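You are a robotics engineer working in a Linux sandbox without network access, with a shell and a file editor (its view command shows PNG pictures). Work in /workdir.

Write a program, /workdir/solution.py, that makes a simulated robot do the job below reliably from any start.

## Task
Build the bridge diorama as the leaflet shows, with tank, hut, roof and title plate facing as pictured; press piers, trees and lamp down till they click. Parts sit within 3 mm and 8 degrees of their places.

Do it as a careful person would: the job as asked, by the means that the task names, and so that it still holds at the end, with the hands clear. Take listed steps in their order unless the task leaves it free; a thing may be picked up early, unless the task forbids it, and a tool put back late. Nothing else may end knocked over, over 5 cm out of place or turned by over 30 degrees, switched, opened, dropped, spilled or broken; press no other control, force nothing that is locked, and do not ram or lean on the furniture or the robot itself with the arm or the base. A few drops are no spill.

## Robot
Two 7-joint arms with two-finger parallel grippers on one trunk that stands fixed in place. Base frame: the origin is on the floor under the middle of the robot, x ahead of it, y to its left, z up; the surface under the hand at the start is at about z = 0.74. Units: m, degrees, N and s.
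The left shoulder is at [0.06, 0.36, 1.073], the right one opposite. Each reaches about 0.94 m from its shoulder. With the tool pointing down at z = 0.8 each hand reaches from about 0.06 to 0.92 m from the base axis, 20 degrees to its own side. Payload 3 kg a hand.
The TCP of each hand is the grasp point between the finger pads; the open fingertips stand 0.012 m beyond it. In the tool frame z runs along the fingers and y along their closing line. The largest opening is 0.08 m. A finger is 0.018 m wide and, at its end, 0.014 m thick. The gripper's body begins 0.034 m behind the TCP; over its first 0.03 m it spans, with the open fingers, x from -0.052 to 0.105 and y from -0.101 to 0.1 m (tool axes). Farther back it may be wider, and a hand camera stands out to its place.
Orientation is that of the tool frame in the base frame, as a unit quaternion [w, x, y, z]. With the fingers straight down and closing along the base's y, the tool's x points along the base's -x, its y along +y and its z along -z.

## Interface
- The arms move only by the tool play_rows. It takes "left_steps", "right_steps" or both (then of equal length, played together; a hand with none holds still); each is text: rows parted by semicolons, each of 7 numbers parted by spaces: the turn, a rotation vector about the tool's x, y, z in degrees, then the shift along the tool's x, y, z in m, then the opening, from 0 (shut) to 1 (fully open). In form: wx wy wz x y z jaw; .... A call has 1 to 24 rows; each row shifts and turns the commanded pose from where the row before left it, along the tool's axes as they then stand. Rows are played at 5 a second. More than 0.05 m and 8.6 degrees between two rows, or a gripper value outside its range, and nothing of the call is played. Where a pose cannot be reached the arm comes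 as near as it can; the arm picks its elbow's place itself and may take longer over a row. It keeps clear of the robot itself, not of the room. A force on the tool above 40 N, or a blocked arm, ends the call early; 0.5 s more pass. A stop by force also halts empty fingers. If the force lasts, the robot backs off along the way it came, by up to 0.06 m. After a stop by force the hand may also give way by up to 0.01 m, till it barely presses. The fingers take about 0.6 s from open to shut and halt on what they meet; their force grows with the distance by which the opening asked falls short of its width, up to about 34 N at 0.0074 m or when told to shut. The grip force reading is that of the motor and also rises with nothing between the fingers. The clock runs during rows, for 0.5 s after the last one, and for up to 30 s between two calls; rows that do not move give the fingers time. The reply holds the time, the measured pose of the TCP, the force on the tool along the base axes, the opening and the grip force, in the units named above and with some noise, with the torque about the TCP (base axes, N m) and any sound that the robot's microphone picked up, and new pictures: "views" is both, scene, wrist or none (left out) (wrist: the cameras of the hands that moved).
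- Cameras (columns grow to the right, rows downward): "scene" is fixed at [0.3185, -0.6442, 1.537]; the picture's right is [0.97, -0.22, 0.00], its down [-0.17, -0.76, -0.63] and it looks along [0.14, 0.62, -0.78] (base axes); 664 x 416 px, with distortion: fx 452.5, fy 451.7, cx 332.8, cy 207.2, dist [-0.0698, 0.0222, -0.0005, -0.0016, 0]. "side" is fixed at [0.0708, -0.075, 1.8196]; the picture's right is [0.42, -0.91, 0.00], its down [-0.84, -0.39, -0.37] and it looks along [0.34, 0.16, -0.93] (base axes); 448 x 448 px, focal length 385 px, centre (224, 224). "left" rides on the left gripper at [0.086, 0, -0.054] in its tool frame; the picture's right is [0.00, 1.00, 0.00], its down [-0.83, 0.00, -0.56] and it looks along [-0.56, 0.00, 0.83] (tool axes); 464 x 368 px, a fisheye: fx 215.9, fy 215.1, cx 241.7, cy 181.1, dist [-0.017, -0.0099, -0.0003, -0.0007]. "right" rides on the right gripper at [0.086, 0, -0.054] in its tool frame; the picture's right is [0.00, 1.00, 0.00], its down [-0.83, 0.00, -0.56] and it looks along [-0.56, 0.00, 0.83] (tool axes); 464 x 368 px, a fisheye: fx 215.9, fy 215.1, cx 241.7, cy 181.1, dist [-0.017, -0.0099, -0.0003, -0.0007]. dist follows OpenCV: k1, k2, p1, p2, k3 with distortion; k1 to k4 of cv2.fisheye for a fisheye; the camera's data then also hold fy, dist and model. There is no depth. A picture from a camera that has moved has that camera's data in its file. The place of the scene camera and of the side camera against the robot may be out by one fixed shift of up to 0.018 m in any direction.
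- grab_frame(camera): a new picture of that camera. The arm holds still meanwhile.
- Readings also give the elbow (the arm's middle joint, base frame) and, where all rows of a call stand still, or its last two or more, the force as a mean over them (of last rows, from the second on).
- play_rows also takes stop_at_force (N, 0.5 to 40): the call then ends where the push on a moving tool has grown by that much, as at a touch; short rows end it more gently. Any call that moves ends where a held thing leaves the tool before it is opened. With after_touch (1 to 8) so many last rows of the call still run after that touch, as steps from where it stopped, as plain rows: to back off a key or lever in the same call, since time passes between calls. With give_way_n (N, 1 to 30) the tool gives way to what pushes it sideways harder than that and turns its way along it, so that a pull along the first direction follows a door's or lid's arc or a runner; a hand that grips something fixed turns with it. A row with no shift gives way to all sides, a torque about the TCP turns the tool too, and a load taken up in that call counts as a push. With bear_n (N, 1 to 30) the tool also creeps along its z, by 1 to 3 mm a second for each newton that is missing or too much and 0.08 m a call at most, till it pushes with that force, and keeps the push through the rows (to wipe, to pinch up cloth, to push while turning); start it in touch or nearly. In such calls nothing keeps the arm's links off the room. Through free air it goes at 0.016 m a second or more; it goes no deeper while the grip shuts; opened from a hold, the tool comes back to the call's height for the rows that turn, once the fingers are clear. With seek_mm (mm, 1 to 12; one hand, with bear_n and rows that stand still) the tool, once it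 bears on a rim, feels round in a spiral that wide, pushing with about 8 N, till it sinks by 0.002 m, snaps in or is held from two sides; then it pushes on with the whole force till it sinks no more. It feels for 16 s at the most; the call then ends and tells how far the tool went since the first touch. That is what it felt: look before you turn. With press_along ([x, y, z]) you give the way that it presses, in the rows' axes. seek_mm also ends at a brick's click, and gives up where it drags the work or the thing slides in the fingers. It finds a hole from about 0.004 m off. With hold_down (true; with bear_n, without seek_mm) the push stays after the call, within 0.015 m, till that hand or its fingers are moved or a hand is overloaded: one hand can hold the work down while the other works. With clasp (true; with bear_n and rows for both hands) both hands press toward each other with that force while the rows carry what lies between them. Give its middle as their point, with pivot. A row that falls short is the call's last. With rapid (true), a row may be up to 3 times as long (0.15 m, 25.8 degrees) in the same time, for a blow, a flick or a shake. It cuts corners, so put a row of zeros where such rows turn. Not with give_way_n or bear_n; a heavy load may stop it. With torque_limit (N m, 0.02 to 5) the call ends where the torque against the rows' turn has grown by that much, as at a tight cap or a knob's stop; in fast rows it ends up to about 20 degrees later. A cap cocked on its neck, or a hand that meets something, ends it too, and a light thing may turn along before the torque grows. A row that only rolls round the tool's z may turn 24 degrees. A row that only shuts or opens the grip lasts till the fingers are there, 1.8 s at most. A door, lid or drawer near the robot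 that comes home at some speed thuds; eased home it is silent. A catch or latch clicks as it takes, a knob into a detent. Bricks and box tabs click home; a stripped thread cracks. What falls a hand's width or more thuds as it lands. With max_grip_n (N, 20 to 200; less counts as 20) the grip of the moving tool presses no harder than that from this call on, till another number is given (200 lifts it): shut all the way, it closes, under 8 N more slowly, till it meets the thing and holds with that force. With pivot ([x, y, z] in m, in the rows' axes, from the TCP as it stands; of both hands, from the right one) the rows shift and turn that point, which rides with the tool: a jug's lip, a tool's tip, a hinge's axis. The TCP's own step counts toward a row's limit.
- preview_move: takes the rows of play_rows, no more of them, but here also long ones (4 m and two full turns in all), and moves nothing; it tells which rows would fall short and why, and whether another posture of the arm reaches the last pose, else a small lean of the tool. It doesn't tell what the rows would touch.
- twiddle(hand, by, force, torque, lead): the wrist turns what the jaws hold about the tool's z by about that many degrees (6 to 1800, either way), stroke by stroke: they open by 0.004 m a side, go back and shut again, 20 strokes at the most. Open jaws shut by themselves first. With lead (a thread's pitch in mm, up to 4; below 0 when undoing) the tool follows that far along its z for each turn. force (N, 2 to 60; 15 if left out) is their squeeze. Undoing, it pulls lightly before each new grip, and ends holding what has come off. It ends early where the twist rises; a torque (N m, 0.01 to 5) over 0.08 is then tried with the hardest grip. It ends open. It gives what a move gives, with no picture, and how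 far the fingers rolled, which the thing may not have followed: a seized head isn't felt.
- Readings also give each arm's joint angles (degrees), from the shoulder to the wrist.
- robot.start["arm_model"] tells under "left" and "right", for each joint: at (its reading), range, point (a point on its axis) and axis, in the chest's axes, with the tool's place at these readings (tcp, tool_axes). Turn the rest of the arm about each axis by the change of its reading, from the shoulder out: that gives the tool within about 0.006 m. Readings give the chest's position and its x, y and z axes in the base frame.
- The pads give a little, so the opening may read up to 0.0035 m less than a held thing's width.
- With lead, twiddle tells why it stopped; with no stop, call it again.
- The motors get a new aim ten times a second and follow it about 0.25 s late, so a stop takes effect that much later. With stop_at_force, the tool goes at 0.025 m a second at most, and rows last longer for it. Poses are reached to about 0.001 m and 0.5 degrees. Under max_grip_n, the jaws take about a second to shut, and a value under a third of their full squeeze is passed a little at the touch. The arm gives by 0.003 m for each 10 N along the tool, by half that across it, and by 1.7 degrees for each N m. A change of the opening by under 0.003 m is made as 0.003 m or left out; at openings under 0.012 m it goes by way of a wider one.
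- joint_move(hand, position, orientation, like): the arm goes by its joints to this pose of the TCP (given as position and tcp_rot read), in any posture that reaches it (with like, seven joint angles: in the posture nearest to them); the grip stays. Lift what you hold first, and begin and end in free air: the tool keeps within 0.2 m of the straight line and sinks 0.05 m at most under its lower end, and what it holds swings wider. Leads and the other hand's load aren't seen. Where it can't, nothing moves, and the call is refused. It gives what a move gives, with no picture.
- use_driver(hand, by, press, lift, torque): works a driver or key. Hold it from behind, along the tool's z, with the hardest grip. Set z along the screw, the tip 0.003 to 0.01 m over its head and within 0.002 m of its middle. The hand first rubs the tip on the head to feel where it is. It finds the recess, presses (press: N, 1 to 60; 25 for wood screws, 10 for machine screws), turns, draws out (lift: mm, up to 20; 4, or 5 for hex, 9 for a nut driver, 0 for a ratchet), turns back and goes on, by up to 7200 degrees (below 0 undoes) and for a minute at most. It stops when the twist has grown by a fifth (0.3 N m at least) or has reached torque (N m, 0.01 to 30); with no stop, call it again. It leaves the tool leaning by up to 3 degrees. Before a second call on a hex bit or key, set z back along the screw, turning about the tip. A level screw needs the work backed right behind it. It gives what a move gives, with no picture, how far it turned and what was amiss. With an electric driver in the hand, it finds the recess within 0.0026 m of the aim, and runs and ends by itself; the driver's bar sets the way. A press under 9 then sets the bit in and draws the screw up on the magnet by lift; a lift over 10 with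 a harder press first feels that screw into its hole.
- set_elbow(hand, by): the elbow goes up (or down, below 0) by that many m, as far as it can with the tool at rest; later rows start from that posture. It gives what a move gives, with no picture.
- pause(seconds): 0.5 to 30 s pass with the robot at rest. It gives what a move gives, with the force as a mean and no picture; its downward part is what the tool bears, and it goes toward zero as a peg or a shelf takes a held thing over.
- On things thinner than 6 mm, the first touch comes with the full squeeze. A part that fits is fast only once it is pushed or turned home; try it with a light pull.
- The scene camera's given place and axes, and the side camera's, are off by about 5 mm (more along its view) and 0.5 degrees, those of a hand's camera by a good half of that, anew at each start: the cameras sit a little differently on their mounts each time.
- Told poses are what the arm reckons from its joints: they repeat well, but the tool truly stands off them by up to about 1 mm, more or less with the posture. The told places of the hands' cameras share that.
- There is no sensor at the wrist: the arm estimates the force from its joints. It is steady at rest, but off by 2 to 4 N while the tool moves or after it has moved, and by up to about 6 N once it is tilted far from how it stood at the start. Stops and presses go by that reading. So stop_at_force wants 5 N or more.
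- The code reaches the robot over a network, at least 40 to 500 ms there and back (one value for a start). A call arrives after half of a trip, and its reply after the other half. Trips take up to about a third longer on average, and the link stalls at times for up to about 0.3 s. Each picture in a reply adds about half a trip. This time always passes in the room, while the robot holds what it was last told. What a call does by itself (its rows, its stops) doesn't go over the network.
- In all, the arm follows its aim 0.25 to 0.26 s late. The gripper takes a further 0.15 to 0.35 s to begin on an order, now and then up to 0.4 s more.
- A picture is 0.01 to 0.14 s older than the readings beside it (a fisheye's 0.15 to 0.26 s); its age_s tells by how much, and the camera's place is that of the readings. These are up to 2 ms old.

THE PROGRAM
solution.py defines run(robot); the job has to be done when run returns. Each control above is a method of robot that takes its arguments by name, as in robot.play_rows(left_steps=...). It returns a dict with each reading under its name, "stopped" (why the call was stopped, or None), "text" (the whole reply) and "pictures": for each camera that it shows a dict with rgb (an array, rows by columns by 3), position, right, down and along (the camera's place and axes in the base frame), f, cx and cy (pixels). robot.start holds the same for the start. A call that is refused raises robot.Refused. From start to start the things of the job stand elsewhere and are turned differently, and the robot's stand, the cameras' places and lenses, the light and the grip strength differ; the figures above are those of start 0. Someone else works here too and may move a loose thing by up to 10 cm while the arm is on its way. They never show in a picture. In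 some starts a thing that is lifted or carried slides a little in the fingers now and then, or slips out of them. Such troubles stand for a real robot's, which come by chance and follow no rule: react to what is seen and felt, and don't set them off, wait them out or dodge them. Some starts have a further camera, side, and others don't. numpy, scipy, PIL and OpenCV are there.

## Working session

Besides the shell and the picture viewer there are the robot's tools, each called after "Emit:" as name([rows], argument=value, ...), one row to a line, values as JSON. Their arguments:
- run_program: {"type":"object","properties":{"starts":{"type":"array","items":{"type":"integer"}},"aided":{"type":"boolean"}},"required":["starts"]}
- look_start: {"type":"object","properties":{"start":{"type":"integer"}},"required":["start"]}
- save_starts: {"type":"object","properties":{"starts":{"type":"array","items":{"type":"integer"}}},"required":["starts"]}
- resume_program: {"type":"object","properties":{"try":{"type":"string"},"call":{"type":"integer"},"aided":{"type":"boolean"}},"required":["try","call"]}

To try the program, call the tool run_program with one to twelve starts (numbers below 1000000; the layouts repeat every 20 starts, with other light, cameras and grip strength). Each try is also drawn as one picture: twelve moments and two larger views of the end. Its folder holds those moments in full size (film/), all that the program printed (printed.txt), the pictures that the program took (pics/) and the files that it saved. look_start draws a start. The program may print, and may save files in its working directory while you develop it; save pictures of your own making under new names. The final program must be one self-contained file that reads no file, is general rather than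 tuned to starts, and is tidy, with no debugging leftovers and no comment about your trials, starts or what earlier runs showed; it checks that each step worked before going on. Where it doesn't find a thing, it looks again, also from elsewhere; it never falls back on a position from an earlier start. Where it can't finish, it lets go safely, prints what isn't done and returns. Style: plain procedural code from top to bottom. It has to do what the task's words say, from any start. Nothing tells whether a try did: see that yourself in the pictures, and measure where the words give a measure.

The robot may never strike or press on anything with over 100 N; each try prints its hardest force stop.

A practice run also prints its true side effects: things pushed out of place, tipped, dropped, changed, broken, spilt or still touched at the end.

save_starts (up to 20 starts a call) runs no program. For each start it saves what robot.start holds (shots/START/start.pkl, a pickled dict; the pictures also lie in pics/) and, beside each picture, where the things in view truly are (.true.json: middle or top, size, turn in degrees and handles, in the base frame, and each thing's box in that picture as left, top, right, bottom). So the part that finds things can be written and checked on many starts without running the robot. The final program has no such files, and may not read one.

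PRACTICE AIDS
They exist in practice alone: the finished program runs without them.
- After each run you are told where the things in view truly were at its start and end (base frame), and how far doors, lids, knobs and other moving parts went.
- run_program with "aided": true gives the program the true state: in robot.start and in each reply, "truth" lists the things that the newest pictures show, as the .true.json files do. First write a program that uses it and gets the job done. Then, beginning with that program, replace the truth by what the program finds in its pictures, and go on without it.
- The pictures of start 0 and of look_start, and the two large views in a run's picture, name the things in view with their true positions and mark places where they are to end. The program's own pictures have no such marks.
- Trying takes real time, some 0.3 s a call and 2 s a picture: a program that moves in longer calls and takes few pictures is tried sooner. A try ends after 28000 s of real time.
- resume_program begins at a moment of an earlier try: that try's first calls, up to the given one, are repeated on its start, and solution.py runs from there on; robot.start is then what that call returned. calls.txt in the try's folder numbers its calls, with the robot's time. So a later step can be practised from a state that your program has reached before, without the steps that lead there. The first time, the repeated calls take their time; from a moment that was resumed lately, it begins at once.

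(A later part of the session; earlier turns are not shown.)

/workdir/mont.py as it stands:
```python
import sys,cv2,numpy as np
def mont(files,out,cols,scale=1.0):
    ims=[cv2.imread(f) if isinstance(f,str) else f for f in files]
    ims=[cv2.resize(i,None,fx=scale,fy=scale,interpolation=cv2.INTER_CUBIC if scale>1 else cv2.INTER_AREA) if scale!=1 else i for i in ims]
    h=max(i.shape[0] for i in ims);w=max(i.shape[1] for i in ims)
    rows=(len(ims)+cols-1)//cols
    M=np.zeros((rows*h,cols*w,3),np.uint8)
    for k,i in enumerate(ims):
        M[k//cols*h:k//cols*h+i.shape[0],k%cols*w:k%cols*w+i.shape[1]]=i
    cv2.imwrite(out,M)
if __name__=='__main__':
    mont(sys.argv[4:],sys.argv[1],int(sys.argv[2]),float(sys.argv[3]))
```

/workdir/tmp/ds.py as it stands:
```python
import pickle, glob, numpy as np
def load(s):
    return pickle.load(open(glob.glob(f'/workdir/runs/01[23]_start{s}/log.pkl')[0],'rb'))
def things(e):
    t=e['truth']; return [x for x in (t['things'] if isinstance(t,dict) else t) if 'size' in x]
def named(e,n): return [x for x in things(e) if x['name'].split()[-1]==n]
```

View /workdir/runs/042_start120/film.png

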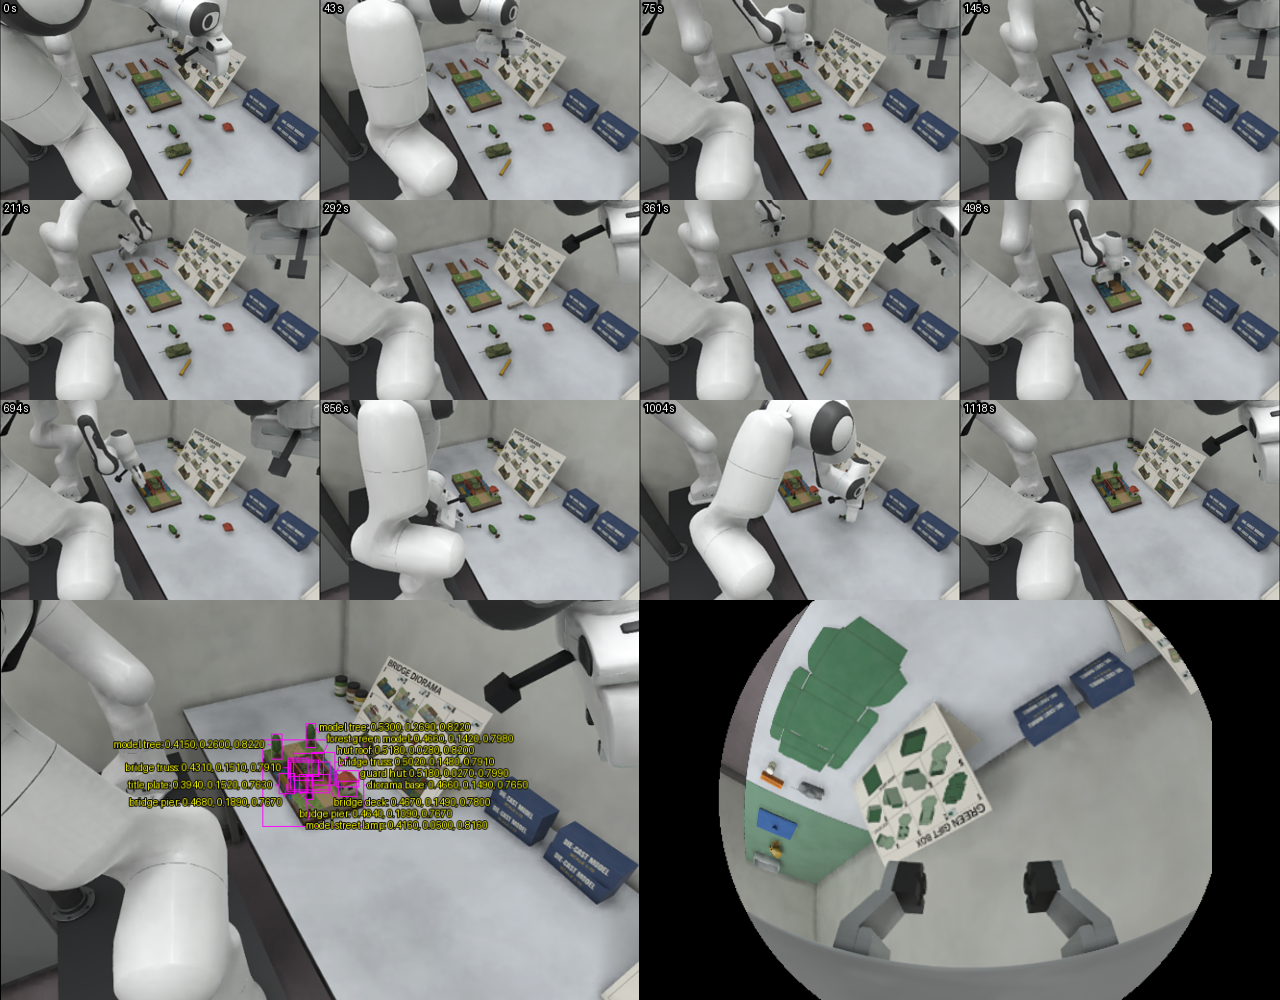

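Emit:
run_program(starts=[130,131,132,133,134,135,136,137,138,139], aided=false)

```text
start 130: the program ran to its end; ended at 1062 s after 578 calls; force stops 0; side effects: none; picture: runs/043_start130/film.png
truly, at the start (base frame, m): diorama base middle [0.411, 0.05, 0.765], turned -90.0 degrees; bridge truss middle [0.498, 0.319, 0.757], turned -81.0 degrees; bridge truss middle [0.557, 0.403, 0.757], turned -107.0 degrees; bridge deck middle [0.379, 0.314, 0.745], turned -176.0 degrees; guard hut middle [0.242, 0.054, 0.757], turned 50.0 degrees; hut roof middle [0.366, -0.198, 0.751], turned -80.0 degrees; title plate middle [0.261, -0.02, 0.749], turned 169.0 degrees; forest green model middle [0.32, -0.381, 0.757], turned -75.0 degrees; bridge pier middle [0.245, 0.196, 0.75], turned -153.0 degrees; model tree middle [0.481, -0.157, 0.753], turned -58.0 degrees; bridge pier middle [0.272, 0.412, 0.75], turned -178.0 degrees; model tree middle [0.605, -0.229, 0.753], turned 2.0 degrees; model street lamp middle [0.455, -0.37, 0.748], turned -10.0 degrees; diorama leaflet middle [0.72, 0.056, 0.873], turned -86.0 degrees; yellow flock jar middle [0.786, 0.37, 0.776], turned -74.0 degrees; brown flock jar middle [0.798, 0.445, 0.776], turned -88.0 degrees
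truly, at the end (base frame, m): diorama base middle [0.411, 0.05, 0.765], turned -90.0 degrees; bridge truss middle [0.447, 0.05, 0.791], turned -90.0 degrees; bridge truss middle [0.375, 0.05, 0.791], turned 90.0 degrees; bridge deck middle [0.411, 0.05, 0.78], turned 90.0 degrees; guard hut middle [0.468, -0.07, 0.799], turned -90.0 degrees; hut roof middle [0.468, -0.071, 0.82], turned -90.0 degrees; title plate middle [0.339, 0.05, 0.763], turned -90.0 degrees; forest green model middle [0.412, 0.042, 0.798], turned -90.0 degrees; bridge pier middle [0.411, 0.09, 0.767], turned -90.0 degrees; model tree middle [0.355, 0.158, 0.822], turned 43.0 degrees; bridge pier middle [0.411, 0.01, 0.767], turned -90.0 degrees; model tree middle [0.469, 0.172, 0.822], turned -13.0 degrees; model street lamp middle [0.365, -0.052, 0.816], turned -30.0 degrees
truly, parts that move: green gift box lid flap turns from 90 (shut) to 0 (open) degrees: 0 at the start, 0 to 0 on the way, 0 at the end; green gift box left lid wing turns from 90 (shut) to 0 (open) degrees: 0 at the start, 0 to 0 on the way, 0 at the end
The diorama is built.

start 131: the program ran to its end; ended at 1047 s after 621 calls; force stops 0; side effects: none; picture: runs/043_start131/film.png
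truly, at the start (base frame, m): diorama base middle [0.45, 0.227, 0.765], turned 109.0 degrees; bridge truss middle [0.484, 0.539, 0.757], turned -111.0 degrees; bridge truss middle [0.548, 0.517, 0.757], turned -95.0 degrees; bridge deck middle [0.396, 0.51, 0.745], turned -93.0 degrees; guard hut middle [0.255, 0.134, 0.757], turned 17.0 degrees; hut roof middle [0.49, -0.163, 0.751], turned -32.0 degrees; title plate middle [0.261, 0.046, 0.749], turned 26.0 degrees; forest green model middle [0.285, -0.143, 0.757], turned -31.0 degrees; bridge pier middle [0.253, 0.395, 0.75], turned 29.0 degrees; model tree middle [0.58, -0.266, 0.753], turned -90.0 degrees; bridge pier middle [0.322, 0.553, 0.75], turned -162.0 degrees; model tree middle [0.524, -0.258, 0.753], turned -97.0 degrees; model street lamp middle [0.35, -0.272, 0.748], turned -149.0 degrees; diorama leaflet middle [0.719, 0.244, 0.873], turned -88.0 degrees; blue retail carton middle [0.806, -0.203, 0.815], turned -92.0 degrees; blue retail carton middle [0.806, -0.2, 0.765], turned -88.0 degrees
truly, at the end (base frame, m): diorama base middle [0.449, 0.227, 0.765], turned 109.0 degrees; bridge truss middle [0.484, 0.239, 0.791], turned -71.0 degrees; bridge truss middle [0.415, 0.216, 0.791], turned -71.0 degrees; bridge deck middle [0.449, 0.227, 0.78], turned -71.0 degrees; guard hut middle [0.357, 0.323, 0.799], turned 109.0 degrees; hut roof middle [0.357, 0.323, 0.82], turned 109.0 degrees; title plate middle [0.517, 0.25, 0.763], turned 109.0 degrees; forest green model middle [0.447, 0.236, 0.798], turned 109.0 degrees; bridge pier middle [0.462, 0.189, 0.767], turned 109.0 degrees; model tree middle [0.434, 0.093, 0.822], turned -12.0 degrees; bridge pier middle [0.437, 0.265, 0.767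], turned 109.0 degrees; model tree middle [0.537, 0.143, 0.822], turned -12.0 degrees; model street lamp middle [0.46, 0.339, 0.816], turned -56.0 degrees
truly, parts that move: green gift box lid flap turns from 90 (shut) to 0 (open) degrees: 0 at the start, 0 to 0 on the way, 0 at the end; green gift box lid turns from 90 (shut) to 0 (open) degrees: 0 at the start, 0 to 0 on the way, 0 at the end; green gift box right lid wing turns from 90 (shut) to 0 (open) degrees: 0 at the start, 0 to 0 on the way, 0 at the end; green gift box left lid wing turns from 90 (shut) to 0 (open) degrees: 0 at the start, 0 to 0 on the way, 0 at the end
The diorama is built.

start 132: the program ran to its end; ended at 1045 s after 598 calls; force stops 0; side effects: none; picture: runs/043_start132/film.png
truly, at the start (base frame, m): diorama base middle [0.502, 0.134, 0.765], turned 91.0 degrees; bridge truss middle [0.686, 0.384, 0.757], turned -105.0 degrees; bridge truss middle [0.586, 0.468, 0.757], turned -80.0 degrees; bridge deck middle [0.428, 0.441, 0.745], turned 98.0 degrees; guard hut middle [0.582, -0.23, 0.757], turned 126.0 degrees; hut roof middle [0.4, -0.325, 0.751], turned 103.0 degrees; title plate middle [0.39, -0.246, 0.749], turned -160.0 degrees; forest green model middle [0.788, -0.304, 0.757], turned -116.0 degrees; bridge pier middle [0.351, 0.162, 0.75], turned 16.0 degrees; model tree middle [0.656, -0.374, 0.753], turned -58.0 degrees; bridge pier middle [0.346, 0.276, 0.75], turned -25.0 degrees; model tree middle [0.538, -0.113, 0.753], turned -44.0 degrees; model street lamp middle [0.581, -0.354, 0.748], turned 119.0 degrees; diorama leaflet middle [0.798, 0.034, 0.873], turned -104.0 degrees; blue retail carton middle [0.906, -0.303,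 0.815], turned -92.0 degrees; yellow flock jar middle [0.886, 0.42, 0.776], turned -74.0 degrees
truly, at the end (base frame, m): diorama base middle [0.502, 0.134, 0.765], turned 92.0 degrees; bridge truss middle [0.466, 0.133, 0.791], turned 92.0 degrees; bridge truss middle [0.538, 0.134, 0.791], turned 92.0 degrees; bridge deck middle [0.503, 0.133, 0.78], turned 91.0 degrees; guard hut middle [0.442, 0.252, 0.799], turned 92.0 degrees; hut roof middle [0.442, 0.252, 0.82], turned 92.0 degrees; title plate middle [0.574, 0.136, 0.763], turned 92.0 degrees; forest green model middle [0.502, 0.142, 0.798], turned 92.0 degrees; bridge pier middle [0.503, 0.094, 0.767], turned 92.0 degrees; model tree middle [0.447, 0.01, 0.822], turned 32.0 degrees; bridge pier middle [0.501, 0.174, 0.767], turned 92.0 degrees; model tree middle [0.561, 0.027, 0.822], turned 75.0 degrees; model street lamp middle [0.545, 0.237, 0.816], turned 26.0 degrees
truly, parts that move: green gift box lid flap turns from 90 (shut) to 0 (open) degrees: 0 at the start, 0 to 0 on the way, 0 at the end; green gift box lid turns from 90 (shut) to 0 (open) degrees: 0 at the start, 0 to 0 on the way, 0 at the end; green gift box right lid wing turns from 90 (shut) to 0 (open) degrees: 0 at the start, 0 to 0 on the way, 0 at the end; green gift box left lid wing turns from 90 (shut) to 0 (open) degrees: 0 at the start, 0 to 0 on the way, 0 at the end
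Setback: the truss has slipped out of the fingers.
The diorama is built.

start 133: the program ran to its end; ended at 889 s after 545 calls; force stops 0; side effects: none; picture: runs/043_start133/film.png
truly, at the start (base frame, m): diorama base middle [0.448, 0.222, 0.765], turned -107.0 degrees; bridge truss middle [0.48, 0.522, 0.757], turned -93.0 degrees; bridge truss middle [0.526, 0.503, 0.757], turned -104.0 degrees; bridge deck middle [0.407, 0.523, 0.745], turned -94.0 degrees; guard hut middle [0.238, 0.186, 0.757], turned -180.0 degrees; hut roof middle [0.36, -0.072, 0.751], turned -41.0 degrees; title plate middle [0.393, -0.168, 0.749], turned 167.0 degrees; forest green model middle [0.446, -0.313, 0.757], turned 145.0 degrees; bridge pier middle [0.257, 0.348, 0.75], turned -43.0 degrees; model tree middle [0.242, -0.117, 0.753], turned -116.0 degrees; bridge pier middle [0.305, 0.465, 0.75], turned -23.0 degrees; model tree middle [0.657, -0.12, 0.753], turned -159.0 degrees; model street lamp middle [0.488, -0.048, 0.748], turned -100.0 degrees; diorama leaflet middle [0.72, 0.247, 0.873], turned -89.0 degrees; yellow flock jar middle [0.786, 0.52, 0.776], turned -74.0 degrees; brown flock jar middle [0.798, 0.595, 0.776], turned -88.0 degrees
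truly, at the end (base frame, m): diorama base middle [0.448, 0.222, 0.765], turned -107.0 degrees; bridge truss middle [0.414, 0.232, 0.791], turned 73.0 degrees; bridge truss middle [0.483, 0.211, 0.791], turned 74.0 degrees; bridge deck middle [0.448, 0.222, 0.78], turned 73.0 degrees; guard hut middle [0.468, 0.091, 0.799], turned -106.0 degrees; hut roof middle [0.468, 0.091, 0.82], turned 74.0 degrees; title plate middle [0.379, 0.243, 0.763], turned -107.0 degrees; forest green model middle [0.446, 0.214, 0.798], turned -107.0 degrees; bridge pier middle [0.459, 0.26, 0.767], turned 73.0 degrees; model tree middle [0.425, 0.341, 0.822], turned -137.0 degrees; bridge pier middle [0.437, 0.184, 0.767], turned -106.0 degrees; model tree middle [0.538, 0.322, 0.822], turned 85.0 degrees; model street lamp middle [0.375, 0.137, 0.816], turned 42.0 degrees
truly, parts that move: green gift box lid flap turns from 90 (shut) to 0 (open) degrees: 0 at the start, 0 to 0 on the way, 0 at the end; green gift box lid turns from 90 (shut) to 0 (open) degrees: 0 at the start, 0 to 0 on the way, 0 at the end; green gift box right lid wing turns from 90 (shut) to 0 (open) degrees: 0 at the start, 0 to 0 on the way, 0 at the end
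Setback: the pier has slipped out of the fingers.
The diorama is built.

start 134: the program ran to its end; ended at 958 s after 522 calls; force stops 0; side effects: none; picture: runs/043_start134/film.png
truly, at the start (base frame, m): diorama base middle [0.486, 0.006, 0.765], turned -89.0 degrees; bridge truss middle [0.53, 0.339, 0.757], turned -101.0 degrees; bridge truss middle [0.606, 0.328, 0.757], turned -80.0 degrees; bridge deck middle [0.445, 0.322, 0.745], turned -77.0 degrees; guard hut middle [0.321, 0.023, 0.757], turned -179.0 degrees; hut roof middle [0.484, -0.233, 0.751], turned 125.0 degrees; title plate middle [0.329, -0.196, 0.749], turned 120.0 degrees; forest green model middle [0.363, -0.468, 0.757], turned -22.0 degrees; bridge pier middle [0.343, 0.421, 0.75], turned 144.0 degrees; model tree middle [0.633, -0.425, 0.753], turned -91.0 degrees; bridge pier middle [0.323, 0.207, 0.75], turned -80.0 degrees; model tree middle [0.32, -0.299, 0.753], turned 4.0 degrees; model street lamp middle [0.489, -0.319, 0.748], turned 121.0 degrees; diorama leaflet middle [0.781, 0.046, 0.873], turned -80.0 degrees; yellow flock jar middle [0.836, 0.32, 0.776], turned -74.0 degrees; brown flock jar middle [0.848, 0.395, 0.776], turned -88.0 degrees
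truly, at the end (base frame, m): diorama base middle [0.486, 0.006, 0.765], turned -89.0 degrees; bridge truss middle [0.522, 0.007, 0.791], turned 91.0 degrees; bridge truss middle [0.45, 0.004, 0.791], turned 91.0 degrees; bridge deck middle [0.487, 0.005, 0.78], turned -89.0 degrees; guard hut middle [0.546, -0.113, 0.799], turned -89.0 degrees; hut roof middle [0.546, -0.113, 0.82], turned 91.0 degrees; title plate middle [0.414, 0.003, 0.763], turned -88.0 degrees; forest green model middle [0.487, -0.002, 0.798], turned -89.0 degrees; bridge pier middle [0.487, -0.034, 0.767], turned -89.0 degrees; model tree middle [0.541, 0.129, 0.822], turned 151.0 degrees; bridge pier middle [0.485, 0.046, 0.767], turned -89.0 degrees; model tree middle [0.428, 0.112, 0.822], turned 78.0 degrees; model street lamp middle [0.443, -0.097, 0.816], turned 114.0 degrees
truly, parts that move: green gift box lid flap turns from 90 (shut) to 0 (open) degrees: 0 at the start, 0 to 0 on the way, 0 at the end; green gift box lid turns from 90 (shut) to 0 (open) degrees: 0 at the start, 0 to 0 on the way, 0 at the end; green gift box right lid wing turns from 90 (shut) to 0 (open) degrees: 0 at the start, 0 to 0 on the way, 0 at the end; green gift box left lid wing turns from 90 (shut) to 0 (open) degrees: 0 at the start, 0 to 0 on the way, 0 at the end
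The diorama is built.

start 135: the program ran to its end; ended at 987 s after 509 calls; force stops 0; side effects: none; picture: runs/043_start135/film.png
truly, at the start (base frame, m): diorama base middle [0.466, 0.08, 0.765], turned -97.0 degrees; bridge truss middle [0.644, 0.365, 0.757], turned -82.0 degrees; bridge truss middle [0.731, 0.393, 0.757], turned -96.0 degrees; bridge deck middle [0.553, 0.374, 0.745], turned -71.0 degrees; guard hut middle [0.834, -0.387, 0.757], turned 179.0 degrees; hut roof middle [0.634, -0.037, 0.751], turned -170.0 degrees; title plate middle [0.524, -0.133, 0.749], turned 13.0 degrees; forest green model middle [0.486, -0.281, 0.757], turned -113.0 degrees; bridge pier middle [0.433, 0.379, 0.75], turned 83.0 degrees; model tree middle [0.664, -0.254, 0.753], turned 54.0 degrees; bridge pier middle [0.661, 0.229, 0.75], turned 94.0 degrees; model tree middle [0.625, -0.122, 0.753], turned 91.0 degrees; model street lamp middle [0.756, -0.372, 0.748], turned -86.0 degrees; diorama leaflet middle [0.868, 0.022, 0.873], turned -101.0 degrees
truly, at the end (base frame, m): diorama base middle [0.466, 0.08, 0.765], turned -97.0 degrees; bridge truss middle [0.501, 0.076, 0.791], turned -97.0 degrees; bridge truss middle [0.43, 0.085, 0.791], turned -97.0 degrees; bridge deck middle [0.466, 0.081, 0.78], turned -97.0 degrees; guard hut middle [0.507, -0.046, 0.799], turned -98.0 degrees; hut roof middle [0.507, -0.046, 0.82], turned -98.0 degrees; title plate middle [0.394, 0.09, 0.763], turned -97.0 degrees; forest green model middle [0.465, 0.073, 0.798], turned -97.0 degrees; bridge pier middle [0.461, 0.041, 0.767], turned -97.0 degrees; model tree middle [0.539, 0.194, 0.822], turned -7.0 degrees; bridge pier middle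 [0.471, 0.12, 0.767], turned -97.0 degrees; model tree middle [0.424, 0.195, 0.822], turned -37.0 degrees; model street lamp middle [0.407, -0.015, 0.816], turned -54.0 degrees
truly, parts that move: green gift box lid flap turns from 90 (shut) to 0 (open) degrees: 0 at the start, 0 to 0 on the way, 0 at the end
The diorama is built.

start 136: the program ran to its end; ended at 842 s after 532 calls; force stops 0; side effects: none; picture: runs/043_start136/film.png
truly, at the start (base frame, m): diorama base middle [0.411, 0.1, 0.765], turned -90.0 degrees; bridge truss middle [0.583, 0.314, 0.757], turned -84.0 degrees; bridge truss middle [0.508, 0.445, 0.757], turned -110.0 degrees; bridge deck middle [0.384, 0.406, 0.745], turned 100.0 degrees; guard hut middle [0.573, -0.407, 0.757], turned -47.0 degrees; hut roof middle [0.504, -0.261, 0.751], turned -114.0 degrees; title plate middle [0.235, -0.261, 0.749], turned 114.0 degrees; forest green model middle [0.252, 0.05, 0.757], turned 81.0 degrees; bridge pier middle [0.258, 0.267, 0.75], turned 64.0 degrees; model tree middle [0.552, 0.051, 0.753], turned -128.0 degrees; bridge pier middle [0.277, 0.397, 0.75], turned -130.0 degrees; model tree middle [0.395, -0.312, 0.753], turned 146.0 degrees; model street lamp middle [0.47, -0.191, 0.748], turned -31.0 degrees; diorama leaflet middle [0.724, 0.098, 0.873], turned -90.0 degrees; yellow flock jar middle [0.786, 0.42, 0.776], turned -74.0 degrees; blue retail carton middle [0.806, -0.303, 0.815], turned -92.0 degrees
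truly, at the end (base frame, m): diorama base middle [0.411, 0.1, 0.765], turned -90.0 degrees; bridge truss middle [0.447, 0.1, 0.791], turned 90.0 degrees; bridge truss middle [0.375, 0.099, 0.791], turned 90.0 degrees; bridge deck middle [0.411, 0.1, 0.78], turned 90.0 degrees; guard hut middle [0.469, -0.02, 0.799], turned -90.0 degrees; hut roof middle [0.468, -0.021, 0.82], turned -90.0 degrees; title plate middle [0.339, 0.1, 0.763], turned -90.0 degrees; forest green model middle [0.412, 0.093, 0.798], turned -90.0 degrees; bridge pier middle [0.411, 0.14, 0.767], turned 90.0 degrees; model tree middle [0.355, 0.208, 0.822], turned -132.0 degrees; bridge pier middle [0.411, 0.06, 0.767], turned -90.0 degrees; model tree middle [0.469, 0.222, 0.822], turned -85.0 degrees; model street lamp middle [0.365, -0.002, 0.816], turned 30.0 degrees
truly, parts that move: green gift box lid flap turns from 90 (shut) to 0 (open) degrees: 0 at the start, 0 to 0 on the way, 0 at the end; green gift box lid turns from 90 (shut) to 0 (open) degrees: 0 at the start, 0 to 0 on the way, 0 at the end; green gift box left lid wing turns from 90 (shut) to 0 (open) degrees: 0 at the start, 0 to 0 on the way, 0 at the end
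Setback: the tree has slipped out of the fingers.
The diorama is built.

start 137: the program ran to its end; ended at 1272 s after 625 calls; force stops 0; side effects: none; picture: runs/043_start137/film.png
truly, at the start (base frame, m): diorama base middle [0.446, 0.19, 0.765], turned -85.0 degrees; bridge truss middle [0.546, 0.532, 0.757], turned -96.0 degrees; bridge truss middle [0.613, 0.451, 0.757], turned -89.0 degrees; bridge deck middle [0.471, 0.509, 0.745], turned 76.0 degrees; guard hut middle [0.396, -0.071, 0.757], turned -101.0 degrees; hut roof middle [0.29, -0.033, 0.751], turned -28.0 degrees; title plate middle [0.476, -0.276, 0.749], turned -109.0 degrees; forest green model middle [0.673, -0.213, 0.757], turned 2.0 degrees; bridge pier middle [0.357, 0.482, 0.75], turned -31.0 degrees; model tree middle [0.627, 0.034, 0.753], turned -79.0 degrees; bridge pier middle [0.286, 0.273, 0.75], turned -19.0 degrees; model tree middle [0.503, -0.118, 0.753], turned 140.0 degrees; model street lamp middle [0.291, 0.128, 0.748], turned -158.0 degrees; diorama leaflet middle [0.783, 0.22, 0.873], turned -85.0 degrees; yellow flock jar middle [0.836, 0.52, 0.776], turned -74.0 degrees
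truly, at the end (base frame, m): diorama base middle [0.496, 0.123, 0.765], turned -82.0 degrees; bridge truss middle [0.46, 0.118, 0.791], turned 99.0 degrees; bridge truss middle [0.532, 0.128, 0.791], turned 98.0 degrees; bridge deck middle [0.496, 0.123, 0.78], turned 98.0 degrees; guard hut middle [0.569, 0.012, 0.799], turned -82.0 degrees; hut roof middle [0.57, 0.012, 0.82], turned 98.0 degrees; title plate middle [0.424, 0.113, 0.763], turned -82.0 degrees; forest green model middle [0.497, 0.116, 0.798], turned -82.0 degrees; bridge pier middle [0.502, 0.083, 0.767], turned -82.0 degrees; model tree middle [0.641, 0.081, 0.753], turned 18.0 degrees; bridge pier middle [0.49, 0.163, 0.767], turned 98.0 degrees; model tree middle [0.503, -0.118, 0.753], turned 140.0 degrees; model street lamp middle [0.465, 0.016, 0.816], turned 144.0 degrees
truly, parts that move: green gift box lid flap turns from 90 (shut) to 0 (open) degrees: 0 at the start, 0 to 0 on the way, 0 at the end; green gift box lid turns from 90 (shut) to 0 (open) degrees: 0 at the start, 0 to 0 on the way, 0 at the end; green gift box left lid wing turns from 90 (shut) to 0 (open) degrees: 0 at the start, 0 to 0 on the way, 0 at the end; green gift box right lid wing turns from 90 (shut) to 0 (open) degrees: 0 at the start, 0 to 0 on the way, 0 at the end
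Setback: no hand can bring the tree to its place.
Setback: no hand can bring the tree to its place.
Setback: no hand can bring the tree to its place.
Setback: no hand can bring the tree to its place.
Setback: no hand can bring the tree to its place.
Setback: no hand can bring the tree to its place.
Setback: no hand can bring the tree to its place.
Setback: no hand can bring the tree to its place.
Setback: no hand can bring the tree to its place.
Setback: no hand can bring the tree to its place.
Not done: tree, tree

start 138: the program ran to its end; ended at 864 s after 524 calls; force stops 0; side effects: none; picture: runs/043_start138/film.png
truly, at the start (base frame, m): diorama base middle [0.563, 0.103, 0.765], turned -86.0 degrees; bridge truss middle [0.584, 0.382, 0.757], turned -97.0 degrees; bridge truss middle [0.629, 0.409, 0.757], turned -91.0 degrees; bridge deck middle [0.401, 0.461, 0.745], turned -154.0 degrees; guard hut middle [0.474, -0.134, 0.757], turned -11.0 degrees; hut roof middle [0.406, 0.022, 0.751], turned -70.0 degrees; title plate middle [0.324, -0.312, 0.749], turned 92.0 degrees; forest green model middle [0.431, -0.235, 0.757], turned 180.0 degrees; bridge pier middle [0.38, 0.308, 0.75], turned -114.0 degrees; model tree middle [0.393, -0.146, 0.753], turned -95.0 degrees; bridge pier middle [0.37, 0.144, 0.75], turned -46.0 degrees; model tree middle [0.525, -0.335, 0.753], turned -95.0 degrees; model street lamp middle [0.606, -0.175, 0.748], turned -67.0 degrees; diorama leaflet middle [0.795, 0.143, 0.873], turned -91.0 degrees; blue retail carton middle [0.906, -0.303, 0.815], turned -92.0 degrees; blue retail carton middle [0.906, -0.3, 0.765], turned -88.0 degrees
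truly, at the end (base frame, m): diorama base middle [0.563, 0.102, 0.765], turned -86.0 degrees; bridge truss middle [0.599, 0.105, 0.791], turned 94.0 degrees; bridge truss middle [0.527, 0.099, 0.791], turned 94.0 degrees; bridge deck middle [0.563, 0.103, 0.78], turned -86.0 degrees; guard hut middle [0.627, -0.014, 0.799], turned -86.0 degrees; hut roof middle [0.627, -0.014, 0.82], turned 94.0 degrees; title plate middle [0.491, 0.098, 0.763], turned -86.0 degrees; forest green model middle [0.564, 0.095, 0.798], turned -86.0 degrees; bridge pier middle [0.565, 0.062, 0.767], turned 94.0 degrees; model tree middle [0.5, 0.206, 0.822], turned 124.0 degrees; bridge pier middle [0.56, 0.142, 0.767], turned -87.0 degrees; model tree middle [0.613, 0.228, 0.822], turned 4.0 degrees; model street lamp middle [0.524, -0.002, 0.816], turned 2.0 degrees
truly, parts that move: green gift box lid flap turns from 90 (shut) to 0 (open) degrees: 0 at the start, 0 to 0 on the way, 0 at the end
Setback: the pier has slipped out of the fingers.
Setback: the tank has slipped out of the fingers.
The diorama is built.

start 139: the program ran to its end; ended at 955 s after 577 calls; force stops 0; side effects: none; picture: runs/043_start139/film.png
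truly, at the start (base frame, m): diorama base middle [0.645, 0.088, 0.765], turned -91.0 degrees; bridge truss middle [0.69, 0.395, 0.757], turned -94.0 degrees; bridge truss middle [0.743, 0.412, 0.757], turned -100.0 degrees; bridge deck middle [0.556, 0.341, 0.745], turned 165.0 degrees; guard hut middle [0.505, 0.048, 0.757], turned 22.0 degrees; hut roof middle [0.863, -0.35, 0.751], turned 178.0 degrees; title plate middle [0.447, 0.129, 0.749], turned 53.0 degrees; forest green model middle [0.508, -0.368, 0.757], turned -145.0 degrees; bridge pier middle [0.553, 0.511, 0.75], turned -145.0 degrees; model tree middle [0.447, -0.086, 0.753], turned -116.0 degrees; bridge pier middle [0.462, 0.224, 0.75], turned -136.0 degrees; model tree middle [0.683, -0.151, 0.753], turned -132.0 degrees; model street lamp middle [0.649, -0.393, 0.748], turned 29.0 degrees; diorama leaflet middle [0.89, 0.051, 0.873], turned -98.0 degrees
truly, at the end (base frame, m): diorama base middle [0.645, 0.088, 0.765], turned -91.0 degrees; bridge truss middle [0.681, 0.087, 0.791], turned 89.0 degrees; bridge truss middle [0.609, 0.088, 0.791], turned -91.0 degrees; bridge deck middle [0.645, 0.087, 0.78], turned 89.0 degrees; guard hut middle [0.701, -0.033, 0.799], turned -91.0 degrees; hut roof middle [0.701, -0.034, 0.82], turned 89.0 degrees; title plate middle [0.573, 0.088, 0.763], turned -91.0 degrees; forest green model middle [0.645, 0.081, 0.798], turned -91.0 degrees; bridge pier middle [0.644, 0.048, 0.767], turned -91.0 degrees; model tree middle [0.59, 0.196, 0.822], turned 59.0 degrees; bridge pier middle [0.645, 0.128, 0.767], turned -91.0 degrees; model tree middle [0.704, 0.209, 0.822], turned 161.0 degrees; model street lamp middle [0.598, -0.014, 0.816], turned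 56.0 degrees
truly, parts that move: green gift box lid flap turns from 90 (shut) to 0 (open) degrees: 0 at the start, 0 to 0 on the way, 0 at the end; green gift box right lid wing turns from 90 (shut) to 0 (open) degrees: 0 at the start, 0 to 0 on the way, 0 at the end
Setback: the roof has slipped out of the fingers.
The diorama is built.
```

```bash
cd /workdir && cat tmp/seq.py; ls runs/042_start124/pics | grep png | sed -n 24,60p | tr '\n' ' '; sed -n 150,215p runs/042_start124/calls.txt | tr '\n' ';'
```

```text
import sys,glob,json,cv2,numpy as np,re
run,t0,t1=sys.argv[1],float(sys.argv[2]),float(sys.argv[3]); cols=int(sys.argv[4]) if len(sys.argv)>4 else 4
grabs=[(int(l.split()[0]),float(l.split()[1])) for l in open(f'runs/{run}/calls.txt') if 'grab_frame' in l]
fs=sorted([f for f in glob.glob(f'runs/{run}/pics/*.png') if not f.split('/')[-1].startswith('000')],key=lambda f:int(f.split('/')[-1].split('_')[0]))
assert len(fs)==len(grabs),(len(fs),len(grabs)); T=[]
for f,(c,t) in zip(fs,grabs):
    if t0<=t<=t1:
        p=json.load(open(f[:-4]+'.json')); print(c,t,f.split('/')[-1],np.round(p['position'],3),np.round(p['along'],2))
        im=cv2.imread(f)[:310,20:]; im=(255*(im/255)**.75).astype(np.uint8); cv2.putText(im,f"{c} {t:.0f}s {f.split('_')[-1][0]}",(4,18),0,.6,(0,255,255),2); T.append(im)
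T+=[T[0]*0]*(-len(T)%cols); cv2.imwrite('tmp/seq.png',np.vstack([np.hstack(T[i:i+cols]) for i in range(0,len(T),cols)]))
085_left.png 093_left.png 102_left.png 114_left.png 123_left.png 135_left.png 144_left.png 147_left.png 163_right.png 172_right.png 186_left.png 193_left.png 197_left.png 211_left.png 217_left.png 220_left.png 224_left.png 228_left.png 235_left.png 243_left.png 247_left.png 253_left.png 256_left.png 260_left.png 265_right.png 273_right.png 276_right.png 282_right.png 289_left.png 298_left.png 301_left.png 307_left.png 315_left.png 323_left.png 326_left.png 333_left.png 337_left.png 150 243.6 s play_rows;151 245.0 s play_rows;152 248.5 s joint_move;153 251.1 s joint_move;154 253.1 s joint_move;155 255.0 s joint_move;156 255.8 s play_rows;157 256.5 s play_rows;158 256.6 s grab_frame;159 259.0 s play_rows;160 261.0 s play_rows;161 262.1 s play_rows;162 263.7 s play_rows;163 266.3 s joint_move;164 267.1 s play_rows;165 267.2 s grab_frame;166 270.5 s play_rows;167 271.3 s play_rows;168 271.4 s grab_frame;169 272.7 s play_rows;170 275.1 s play_rows;171 276.3 s play_rows;172 277.5 s play_rows;173 278.7 s play_rows;174 279.9 s play_rows;175 280.9 s play_rows;176 282.5 s play_rows;177 284.0 s play_rows;178 286.2 s joint_move;179 287.3 s play_rows;180 288.1 s play_rows;181 288.2 s grab_frame;182 290.4 s play_rows;183 292.2 s play_rows;184 293.6 s play_rows;185 295.0 s joint_move;186 295.8 s play_rows;187 295.8 s grab_frame;188 298.0 s joint_move;189 298.8 s play_rows;190 298.8 s grab_frame;191 301.0 s joint_move;192 301.8 s play_rows;193 301.8 s grab_frame;194 303.7 s joint_move;195 305.5 s joint_move;196 306.3 s play_rows;197 306.4 s grab_frame;198 315.7 s joint_move;199 317.8 s joint_move;200 319.9 s joint_move;201 320.7 s play_rows;202 321.5 s play_rows;203 321.6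 s grab_frame;204 322.9 s play_rows;205 324.9 s play_rows;206 326.5 s play_rows;207 328.1 s play_rows;208 330.0 s joint_move;209 332.5 s joint_move;210 334.0 s play_rows;211 334.1 s grab_frame;212 337.6 s play_rows;213 338.4 s play_rows;214 338.4 s grab_frame;215 343.2 s play_rows;
```

View /workdir/runs/043_start137/film.png

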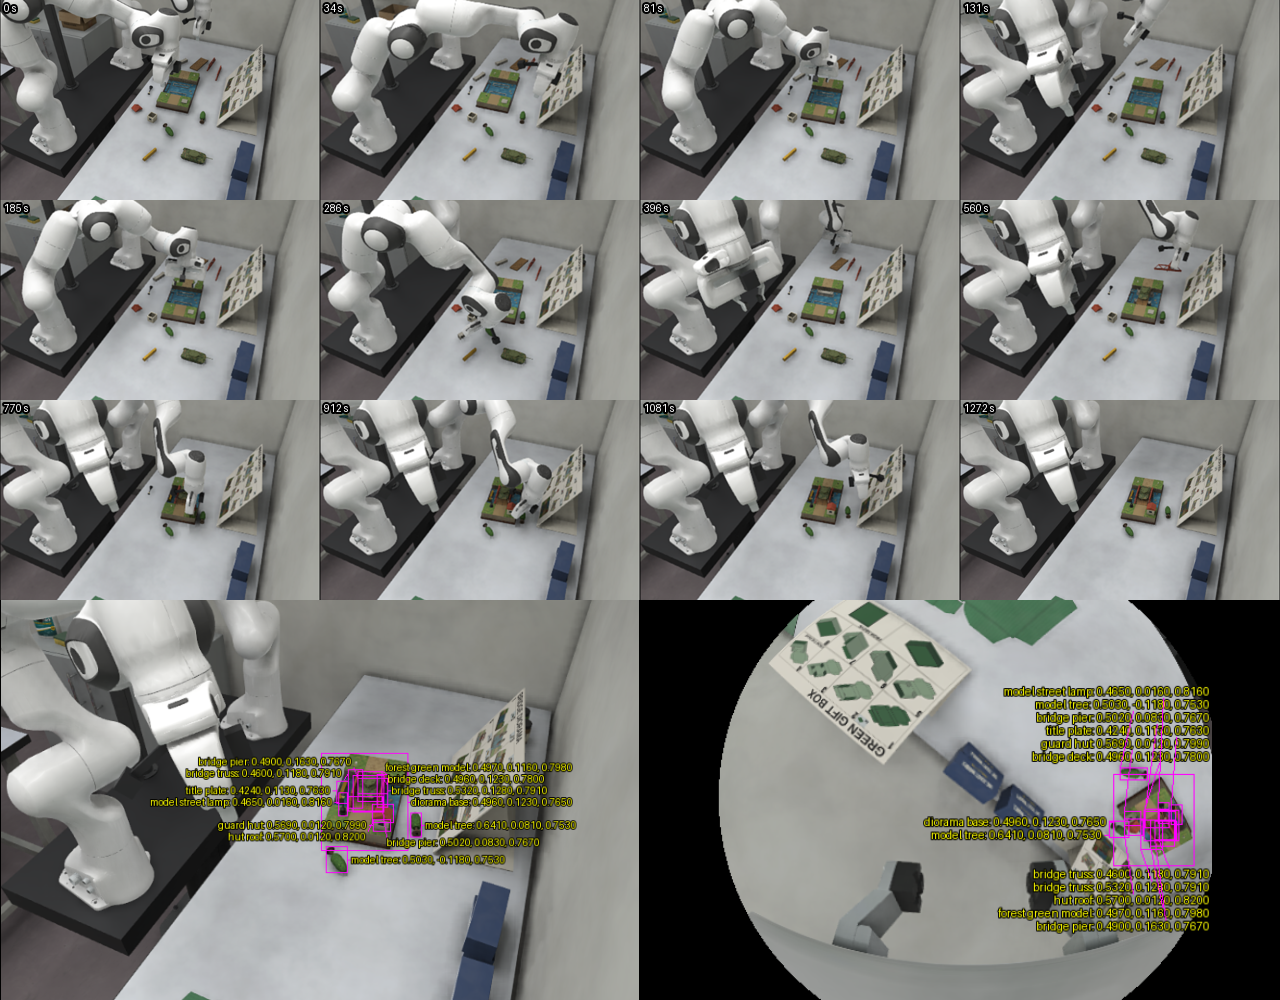

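```bash
cd /workdir && python3 tmp/seq.py 043_start137 0 2000 | awk '{print $1,$2,$3,$4,$5,$6,$7}' | tr '\n' ';' | cut -c1-7000
```

```text
6 8.3 007_left.png [0.372 0.419 1.15 ];9 12.0 011_left.png [0.624 0.419 1.128] [;12 16.5 015_left.png [0.624 0.099 1.128] [;15 20.0 018_left.png [0.372 0.099 1.2 ];19 26.0 023_right.png [ 0.372 -0.42 1.149];22 29.6 027_right.png [ 0.623 -0.42 1.128];25 34.1 031_right.png [ 0.623 -0.1 1.128];28 37.6 034_right.png [ 0.371 -0.1 1.199];33 58.6 041_right.png [0.493 0.229 1.006] [-0.12;38 68.5 047_right.png [0.369 0.251 0.904] [;41 71.1 051_right.png [0.394 0.229 1.006] [;44 74.0 054_right.png [0.338 0.188 0.871] [;47 77.5 058_right.png [0.333 0.097 0.969] [;50 81.4 061_right.png [0.465 0.061 0.918] [-0.1;54 88.5 067_left.png [0.455 0.251 1.007] [-0.02;57 91.4 070_left.png [0.396 0.272 0.905] [;60 94.3 074_left.png [0.36 0.258 0.99 ];63 97.5 077_left.png [0.358 0.188 0.888] [;66 100.5 081_left.png [0.395 0.146 1.007] [;69 103.9 084_left.png [0.459 0.101 0.945] [-0.06;73 119.2 089_left.png [0.372 0.42 1.15 ];76 124.3 093_left.png [0.624 0.419 1.128] [;79 128.8 096_left.png [0.624 0.1 1.128] [;82 132.4 100_left.png [0.372 0.1 1.2 ];86 137.8 104_right.png [ 0.372 -0.42 1.149];89 141.3 108_right.png [ 0.624 -0.42 1.128];92 144.3 111_right.png [ 0.624 -0.1 1.128];95 147.8 115_right.png [ 0.371 -0.1 1.199];100 162.6 121_right.png [0.543 0.164 1.006] [-0.12;106 173.6 128_right.png [0.419 0.184 0.904] [;109 176.2 132_right.png [0.444 0.163 1.006] [;112 179.0 135_right.png [0.388 0.122 0.87 ];115 182.4 138_right.png [0.384 0.03 0.97 ];118 186.0 142_right.png [0.508 0.035 0.944] [-0.06;123 194.1 147_left.png [0.506 0.185 1.007] [-0.07;126 196.8 151_left.png [0.478 0.217 0.904] [;129 199.8 154_left.png [0.384 0.213 0.97 ];132 203.2 157_left.png [0.408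 0.121 0.888] [;135 206.2 161_left.png [0.445 0.08 1.007] [;138 209.6 164_left.png [0.509 0.035 0.945] [-0.06;144 250.8 171_right.png [0.291 0.287 0.902] [-0.07;153 267.3 181_right.png [ 0.39 -0.207 0.917];163 285.7 193_right.png [ 0.566 -0.217 0.821];171 300.7 201_right.png [ 0.422 -0.207 0.944];182 320.7 214_left.png [ 0.412 -0.084 0.885];190 333.1 222_left.png [0.406 0.15 0.9 ];193 337.9 226_left.png [0.405 0.15 0.844] [;207 362.6 241_left.png [0.242 0.592 0.821] [;215 377.0 250_left.png [0.408 0.706 0.945] [-0.43;225 393.2 260_left.png [0.397 0.583 0.886] [-0.;233 407.6 269_left.png [0.417 0.071 0.899] [;236 412.5 272_left.png [0.415 0.071 0.845] [;251 436.2 288_left.png [0.491 0.593 0.878] [-0.13;258 448.6 296_left.png [0.484 0.209 0.912] [;261 453.5 299_left.png [0.484 0.207 0.856] [;267 462.2 305_left.png [0.483 0.208 0.912] [;270 466.7 309_left.png [0.409 0.152 0.933] [;273 470.7 312_left.png [0.452 0.042 0.933] [;280 512.5 320_right.png [ 0.742 -0.212 0.882];288 526.6 328_right.png [0.506 0.046 0.923] [-0.08;291 531.5 332_right.png [0.506 0.045 0.868] [-0.07;297 540.0 338_right.png [0.506 0.045 0.924] [-0.08;302 550.6 343_left.png [0.614 0.438 0.925] [-0.01;310 563.5 352_left.png [0.528 0.157 0.961] [;313 568.4 355_left.png [0.526 0.159 0.905] [;319 577.0 361_left.png [0.53 0.14 0.959] [;323 583.6 365_left.png [0.545 0.517 0.925] [;331 596.0 374_left.png [0.456 0.148 0.961] [;334 601.0 377_left.png [0.455 0.148 0.905] [;340 609.6 383_left.png [0.457 0.131 0.958] [;346 619.9 389_right.png [ 0.366 -0.239 0.857];354 632.5 398_right.png [0.327 0.099 0.873] [;357 637.4 401_right.png [0.328 0.099 0.818] [;363 650.6 407_right.png [0.309 0.095 0.871] [;367 655.7 411_right.png [0.376 0.19 0.917] [;371 662.1 416_right.png [0.41 0.022 0.917] [;376 697.6 422_right.png [ 0.38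 -0.156 0.89;380 704.9 426_right.png [ 0.512 -0.113 0.857];385 712.2 431_right.png [ 0.379 -0.157 0.89;392 724.5 438_right.png [ 0.581 -0.074 0.931];395 729.5 441_right.png [ 0.581 -0.075 0.876];401 738.4 448_right.png [ 0.581 -0.074 0.93;406 747.9 453_left.png [0.33 0.042 0.88 ];414 761.1 461_left.png [ 0.484 -0.002 0.95;417 765.9 464_left.png [ 0.484 -0. 0.893];423 774.8 471_left.png [ 0.486 -0.001 0.949];428 784.3 476_left.png [0.299 0.089 0.906] [-0.04;438 801.1 486_left.png [0.629 0.528 0.828] [-0.85;448 817.6 497_left.png [0.493 0.549 0.908] [;456 831.6 505_left.png [ 0.397 -0.038 0.951];459 836.5 508_left.png [ 0.397 -0.039 0.894];470 866.1 520_left.png [ 0.476 -0.024 0.927];474 871.4 524_left.png [0.502 0.135 0.928] [;477 875.0 527_left.png [0.646 0.154 0.956] [-0.07;481 880.3 531_left.png [0.748 0.036 0.956] [-0.41;492 925.5 543_left.png [0.542 0.099 0.955] [;495 929.2 546_left.png [0.634 0.179 0.956] [;498 933.1 549_left.png [0.749 0.139 0.955] [-0.32;502 939.4 553_left.png [ 0.751 -0.016 0.956];515 983.8 567_left.png [0.533 0.132 0.956] [;518 987.5 570_left.png [0.555 0.012 0.956] [;522 993.9 574_left.png [0.666 0.211 0.956] [-0.07;525 997.8 577_left.png [0.76 0.135 0.956] [-0.39;528 1017.8 581_left.png [0.755 0.125 0.956] [-0.39;531 1021.4 584_left.png [0.611 0.24 0.927] [;535 1027.2 588_left.png [0.52 0.08 0.956] [;538 1030.9 591_left.png [ 0.582 -0.024 0.956];541 1050.5 594_left.png [ 0.582 -0.024 0.956];544 1054.7 597_left.png [0.49 0.134 0.927] [;547 1058.5 600_left.png [0.618 0.201 0.956] [;550 1062.8 603_left.png [0.754 0.125 0.956] [-0.38;553 1082.3 607_left.png [0.754 0.125 0.956] [-0.38;556 1085.8 610_left.png [0.611 0.239 0.927] [;560 1091.6 614_left.png [0.52 0.079 0.956] [;563 1095.3 617_left.png [ 0.582 -0.024 0.956];566 1114.8 620_left.png [ 0.582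 -0.024 0.956];569 1118.8 623_left.png [0.489 0.134 0.926] [;572 1122.6 626_left.png [0.619 0.201 0.956] [;575 1126.9 629_left.png [0.754 0.125 0.956] [-0.38;578 1146.6 633_left.png [0.754 0.125 0.956] [-0.38;581 1150.2 636_left.png [0.611 0.24 0.927] [;585 1155.9 640_left.png [0.52 0.08 0.957] [;588 1159.6 643_left.png [ 0.582 -0.025 0.956];591 1178.8 646_left.png [ 0.582 -0.025 0.956];594 1182.8 649_left.png [0.49 0.134 0.927] [;597 1186.6 652_left.png [0.618 0.2 0.956] [;600 1190.3 655_left.png [0.732 0.161 0.956] [-0.31;603 1210.7 659_left.png [0.732 0.161 0.956] [-0.31;606 1214.4 662_left.png [0.559 0.22 0.927] [;609 1218.6 665_left.png [0.519 0.08 0.956] [;612 1222.3 668_left.png [ 0.582 -0.024 0.956];615 1241.5 671_left.png [ 0.582 -0.024 0.956];618 1245.5 674_left.png [0.49 0.134 0.927] [;621 1249.3 677_left.png [0.618 0.2 0.957] [;624 1253.0 680_left.png [0.733 0.161 0.956] [-0.32;
```

```bash
cd /workdir && cat dev/off.py && python3 tmp/seq.py 043_start137 860 1000 4 >/dev/null; ls runs/*start17/dbg.pkl runs/*start37/dbg.pkl runs/*start57/dbg.pkl runs/*start77/dbg.pkl runs/*start97/dbg.pkl; sed -n 466,516p runs/043_start137/calls.txt | tr '\n' ';'
```

```text
# offline harness: exec sources, load dataset views
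import sys,glob; sys.path[:0]=['/workdir','/workdir/tmp','/workdir/dev']
for f in sorted(glob.glob('/workdir/src/*.py')): exec(compile(open(f).read(),f,'exec'))
from ds import load,things as tthings,named
from mont import mont
import pickle,time
np.set_printoptions(precision=2,suppress=True,linewidth=200)
KIND={'diorama base':'base','bridge pier':'pier','bridge deck':'deck','bridge truss':'truss','forest green model':'tank','title plate':'plate','model tree':'tree'}
def kind_of(x):
    n=x['name'].split()[-1]; n={'model':'tank'}.get(n,n)
    if x['name']=='diorama leaflet': return 'leaflet'
    return n if n in SHAPES and n!='leaflet' else None
def true_thing(x):
    k=kind_of(x); c=np.array(x['centre'])
    if x['tilt']>45:
        T=frame(c)@turn('z',x['yaw']+180)@turn('y',x['tilt'])@frame(-SHAPES[k].middle)
        if k=='pier': T[2,3]=TABLE+.010
        if k=='tree': T[2,3]=TABLE+.013
    else: T=on_table(c[0],c[1],x['yaw'])
    return Record(kind=k,name=k,pose=T,hand=None,truth=x)
def true_things(e): return [true_thing(x) for x in tthings(e) if kind_of(x) in SHAPES]
def open_start(s):
    d=load(s); set_up(Record(start=dict(d['start'],pictures=d['pics']))); vs=[]
    for e in d['log']:
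        world.reading=e['reading']; v=make_view(e['hand'],e['pic']); v.tag=e['tag']; v.e=e; vs.append(v)
    return vs
def crop(v,tgt,half,n=400):
    p=camera(v)[:3,3]; d=np.array(tgt)-p; L=np.linalg.norm(d); d/=L
    r=unit(np.cross(d,camera(v)[:3,1]*-1)); u=np.cross(d,r)
    g=(np.arange(n)-n/2+.5)/(n/2)*half
    uv=project(v,np.array(tgt)+g[None,:,None]*r+g[:,None,None]*u).astype(np.float32)
    im=cv2.remap(v.rgb[...,::-1].copy(),uv,None,cv2.INTER_CUBIC)
    im=np.clip(255*(im.clip(0)/255)**.7,0,255).astype(np.uint8)
    def to(P):
        Q=P-p; return np.c_[Q@r,Q@u]/(Q@d)[:,None]*L/half*n/2+n/2-.5
    return im,to
def dots(im,xy,col=(255,0,255),s=2):
    for x,y in np.round(xy).astype(int):
        if 0<=x<im.shape[1] and 0<=y<im.shape[0]: im[y:y+s,x:x+s]=col
GRID=np.stack(np.meshgrid(np.arange(464.),np.arange(368.)),-1)
def whiten(vs):
    for h in HANDS:
        px=[]
        for v in vs:
            if v.hand==h and v.tag=='survey':
                uv=GRID[::4,::4].reshape(-1,2); P=on_level(v,rays(v,uv)); ok=usable(v,uv)&(P[:,0]>.42)&(P[:,0]<.7)&(abs(P[:,1])<.55)
                px.append(v.rgb[::4,::4].reshape(-1,3)[ok])
        px=np.concatenate(px); arms[h].white=np.median(px,0)
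        for _ in range(2):
            t=tones(Record(hand=h),px); arms[h].white=px[(np.hypot(t[0],t[1])<.015)&(t[2]>-.4)].mean(0)
def set_world(e):
    world.things=true_things(e)
    for i,t in enumerate(world.things): t.name=t.kind+str(i)
    return world.things
def show(v,t,half=None,n=400):
    sh=SHAPES[t.kind]; im,to=crop(v,apply(t.pose,sh.middle),half or sh.radius*1.1,n)
    P,sl,off,w=edge_misfit(v,t,2)
    if len(P): dots(im,to(P[w>.3]),(255,0,255)); dots(im,to(P[w<=.3]),(0,255,255))
    return im
runs/016_start17/dbg.pkl
runs/017_start37/dbg.pkl
runs/027_start57/dbg.pkl
runs/029_start77/dbg.pkl
runs/039_start97/dbg.pkl
runs/040_start17/dbg.pkl
466 847.5 s play_rows;467 849.3 s play_rows;468 865.0 s joint_move;469 865.9 s play_rows;470 866.1 s grab_frame;471 868.5 s joint_move;472 870.2 s joint_move;473 871.1 s play_rows;474 871.4 s grab_frame;475 873.9 s joint_move;476 874.8 s play_rows;477 875.0 s grab_frame;478 877.2 s joint_move;479 879.1 s joint_move;480 880.0 s play_rows;481 880.3 s grab_frame;482 905.3 s joint_move;483 908.0 s joint_move;484 909.4 s play_rows;485 912.5 s play_rows;486 914.9 s play_rows;487 916.8 s play_rows;488 921.0 s play_rows;489 922.5 s play_rows;490 924.3 s joint_move;491 925.3 s play_rows;492 925.5 s grab_frame;493 928.0 s joint_move;494 929.0 s play_rows;495 929.2 s grab_frame;496 931.9 s joint_move;497 932.9 s play_rows;498 933.1 s grab_frame;499 935.5 s joint_move;500 938.2 s joint_move;501 939.1 s play_rows;502 939.4 s grab_frame;503 961.1 s joint_move;504 963.3 s joint_move;505 965.5 s joint_move;506 967.6 s joint_move;507 968.6 s play_rows;508 971.7 s play_rows;509 974.1 s play_rows;510 975.3 s play_rows;511 979.5 s play_rows;512 981.0 s play_rows;513 982.7 s joint_move;514 983.6 s play_rows;515 983.8 s grab_frame;516 986.3 s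 joint_move;
```

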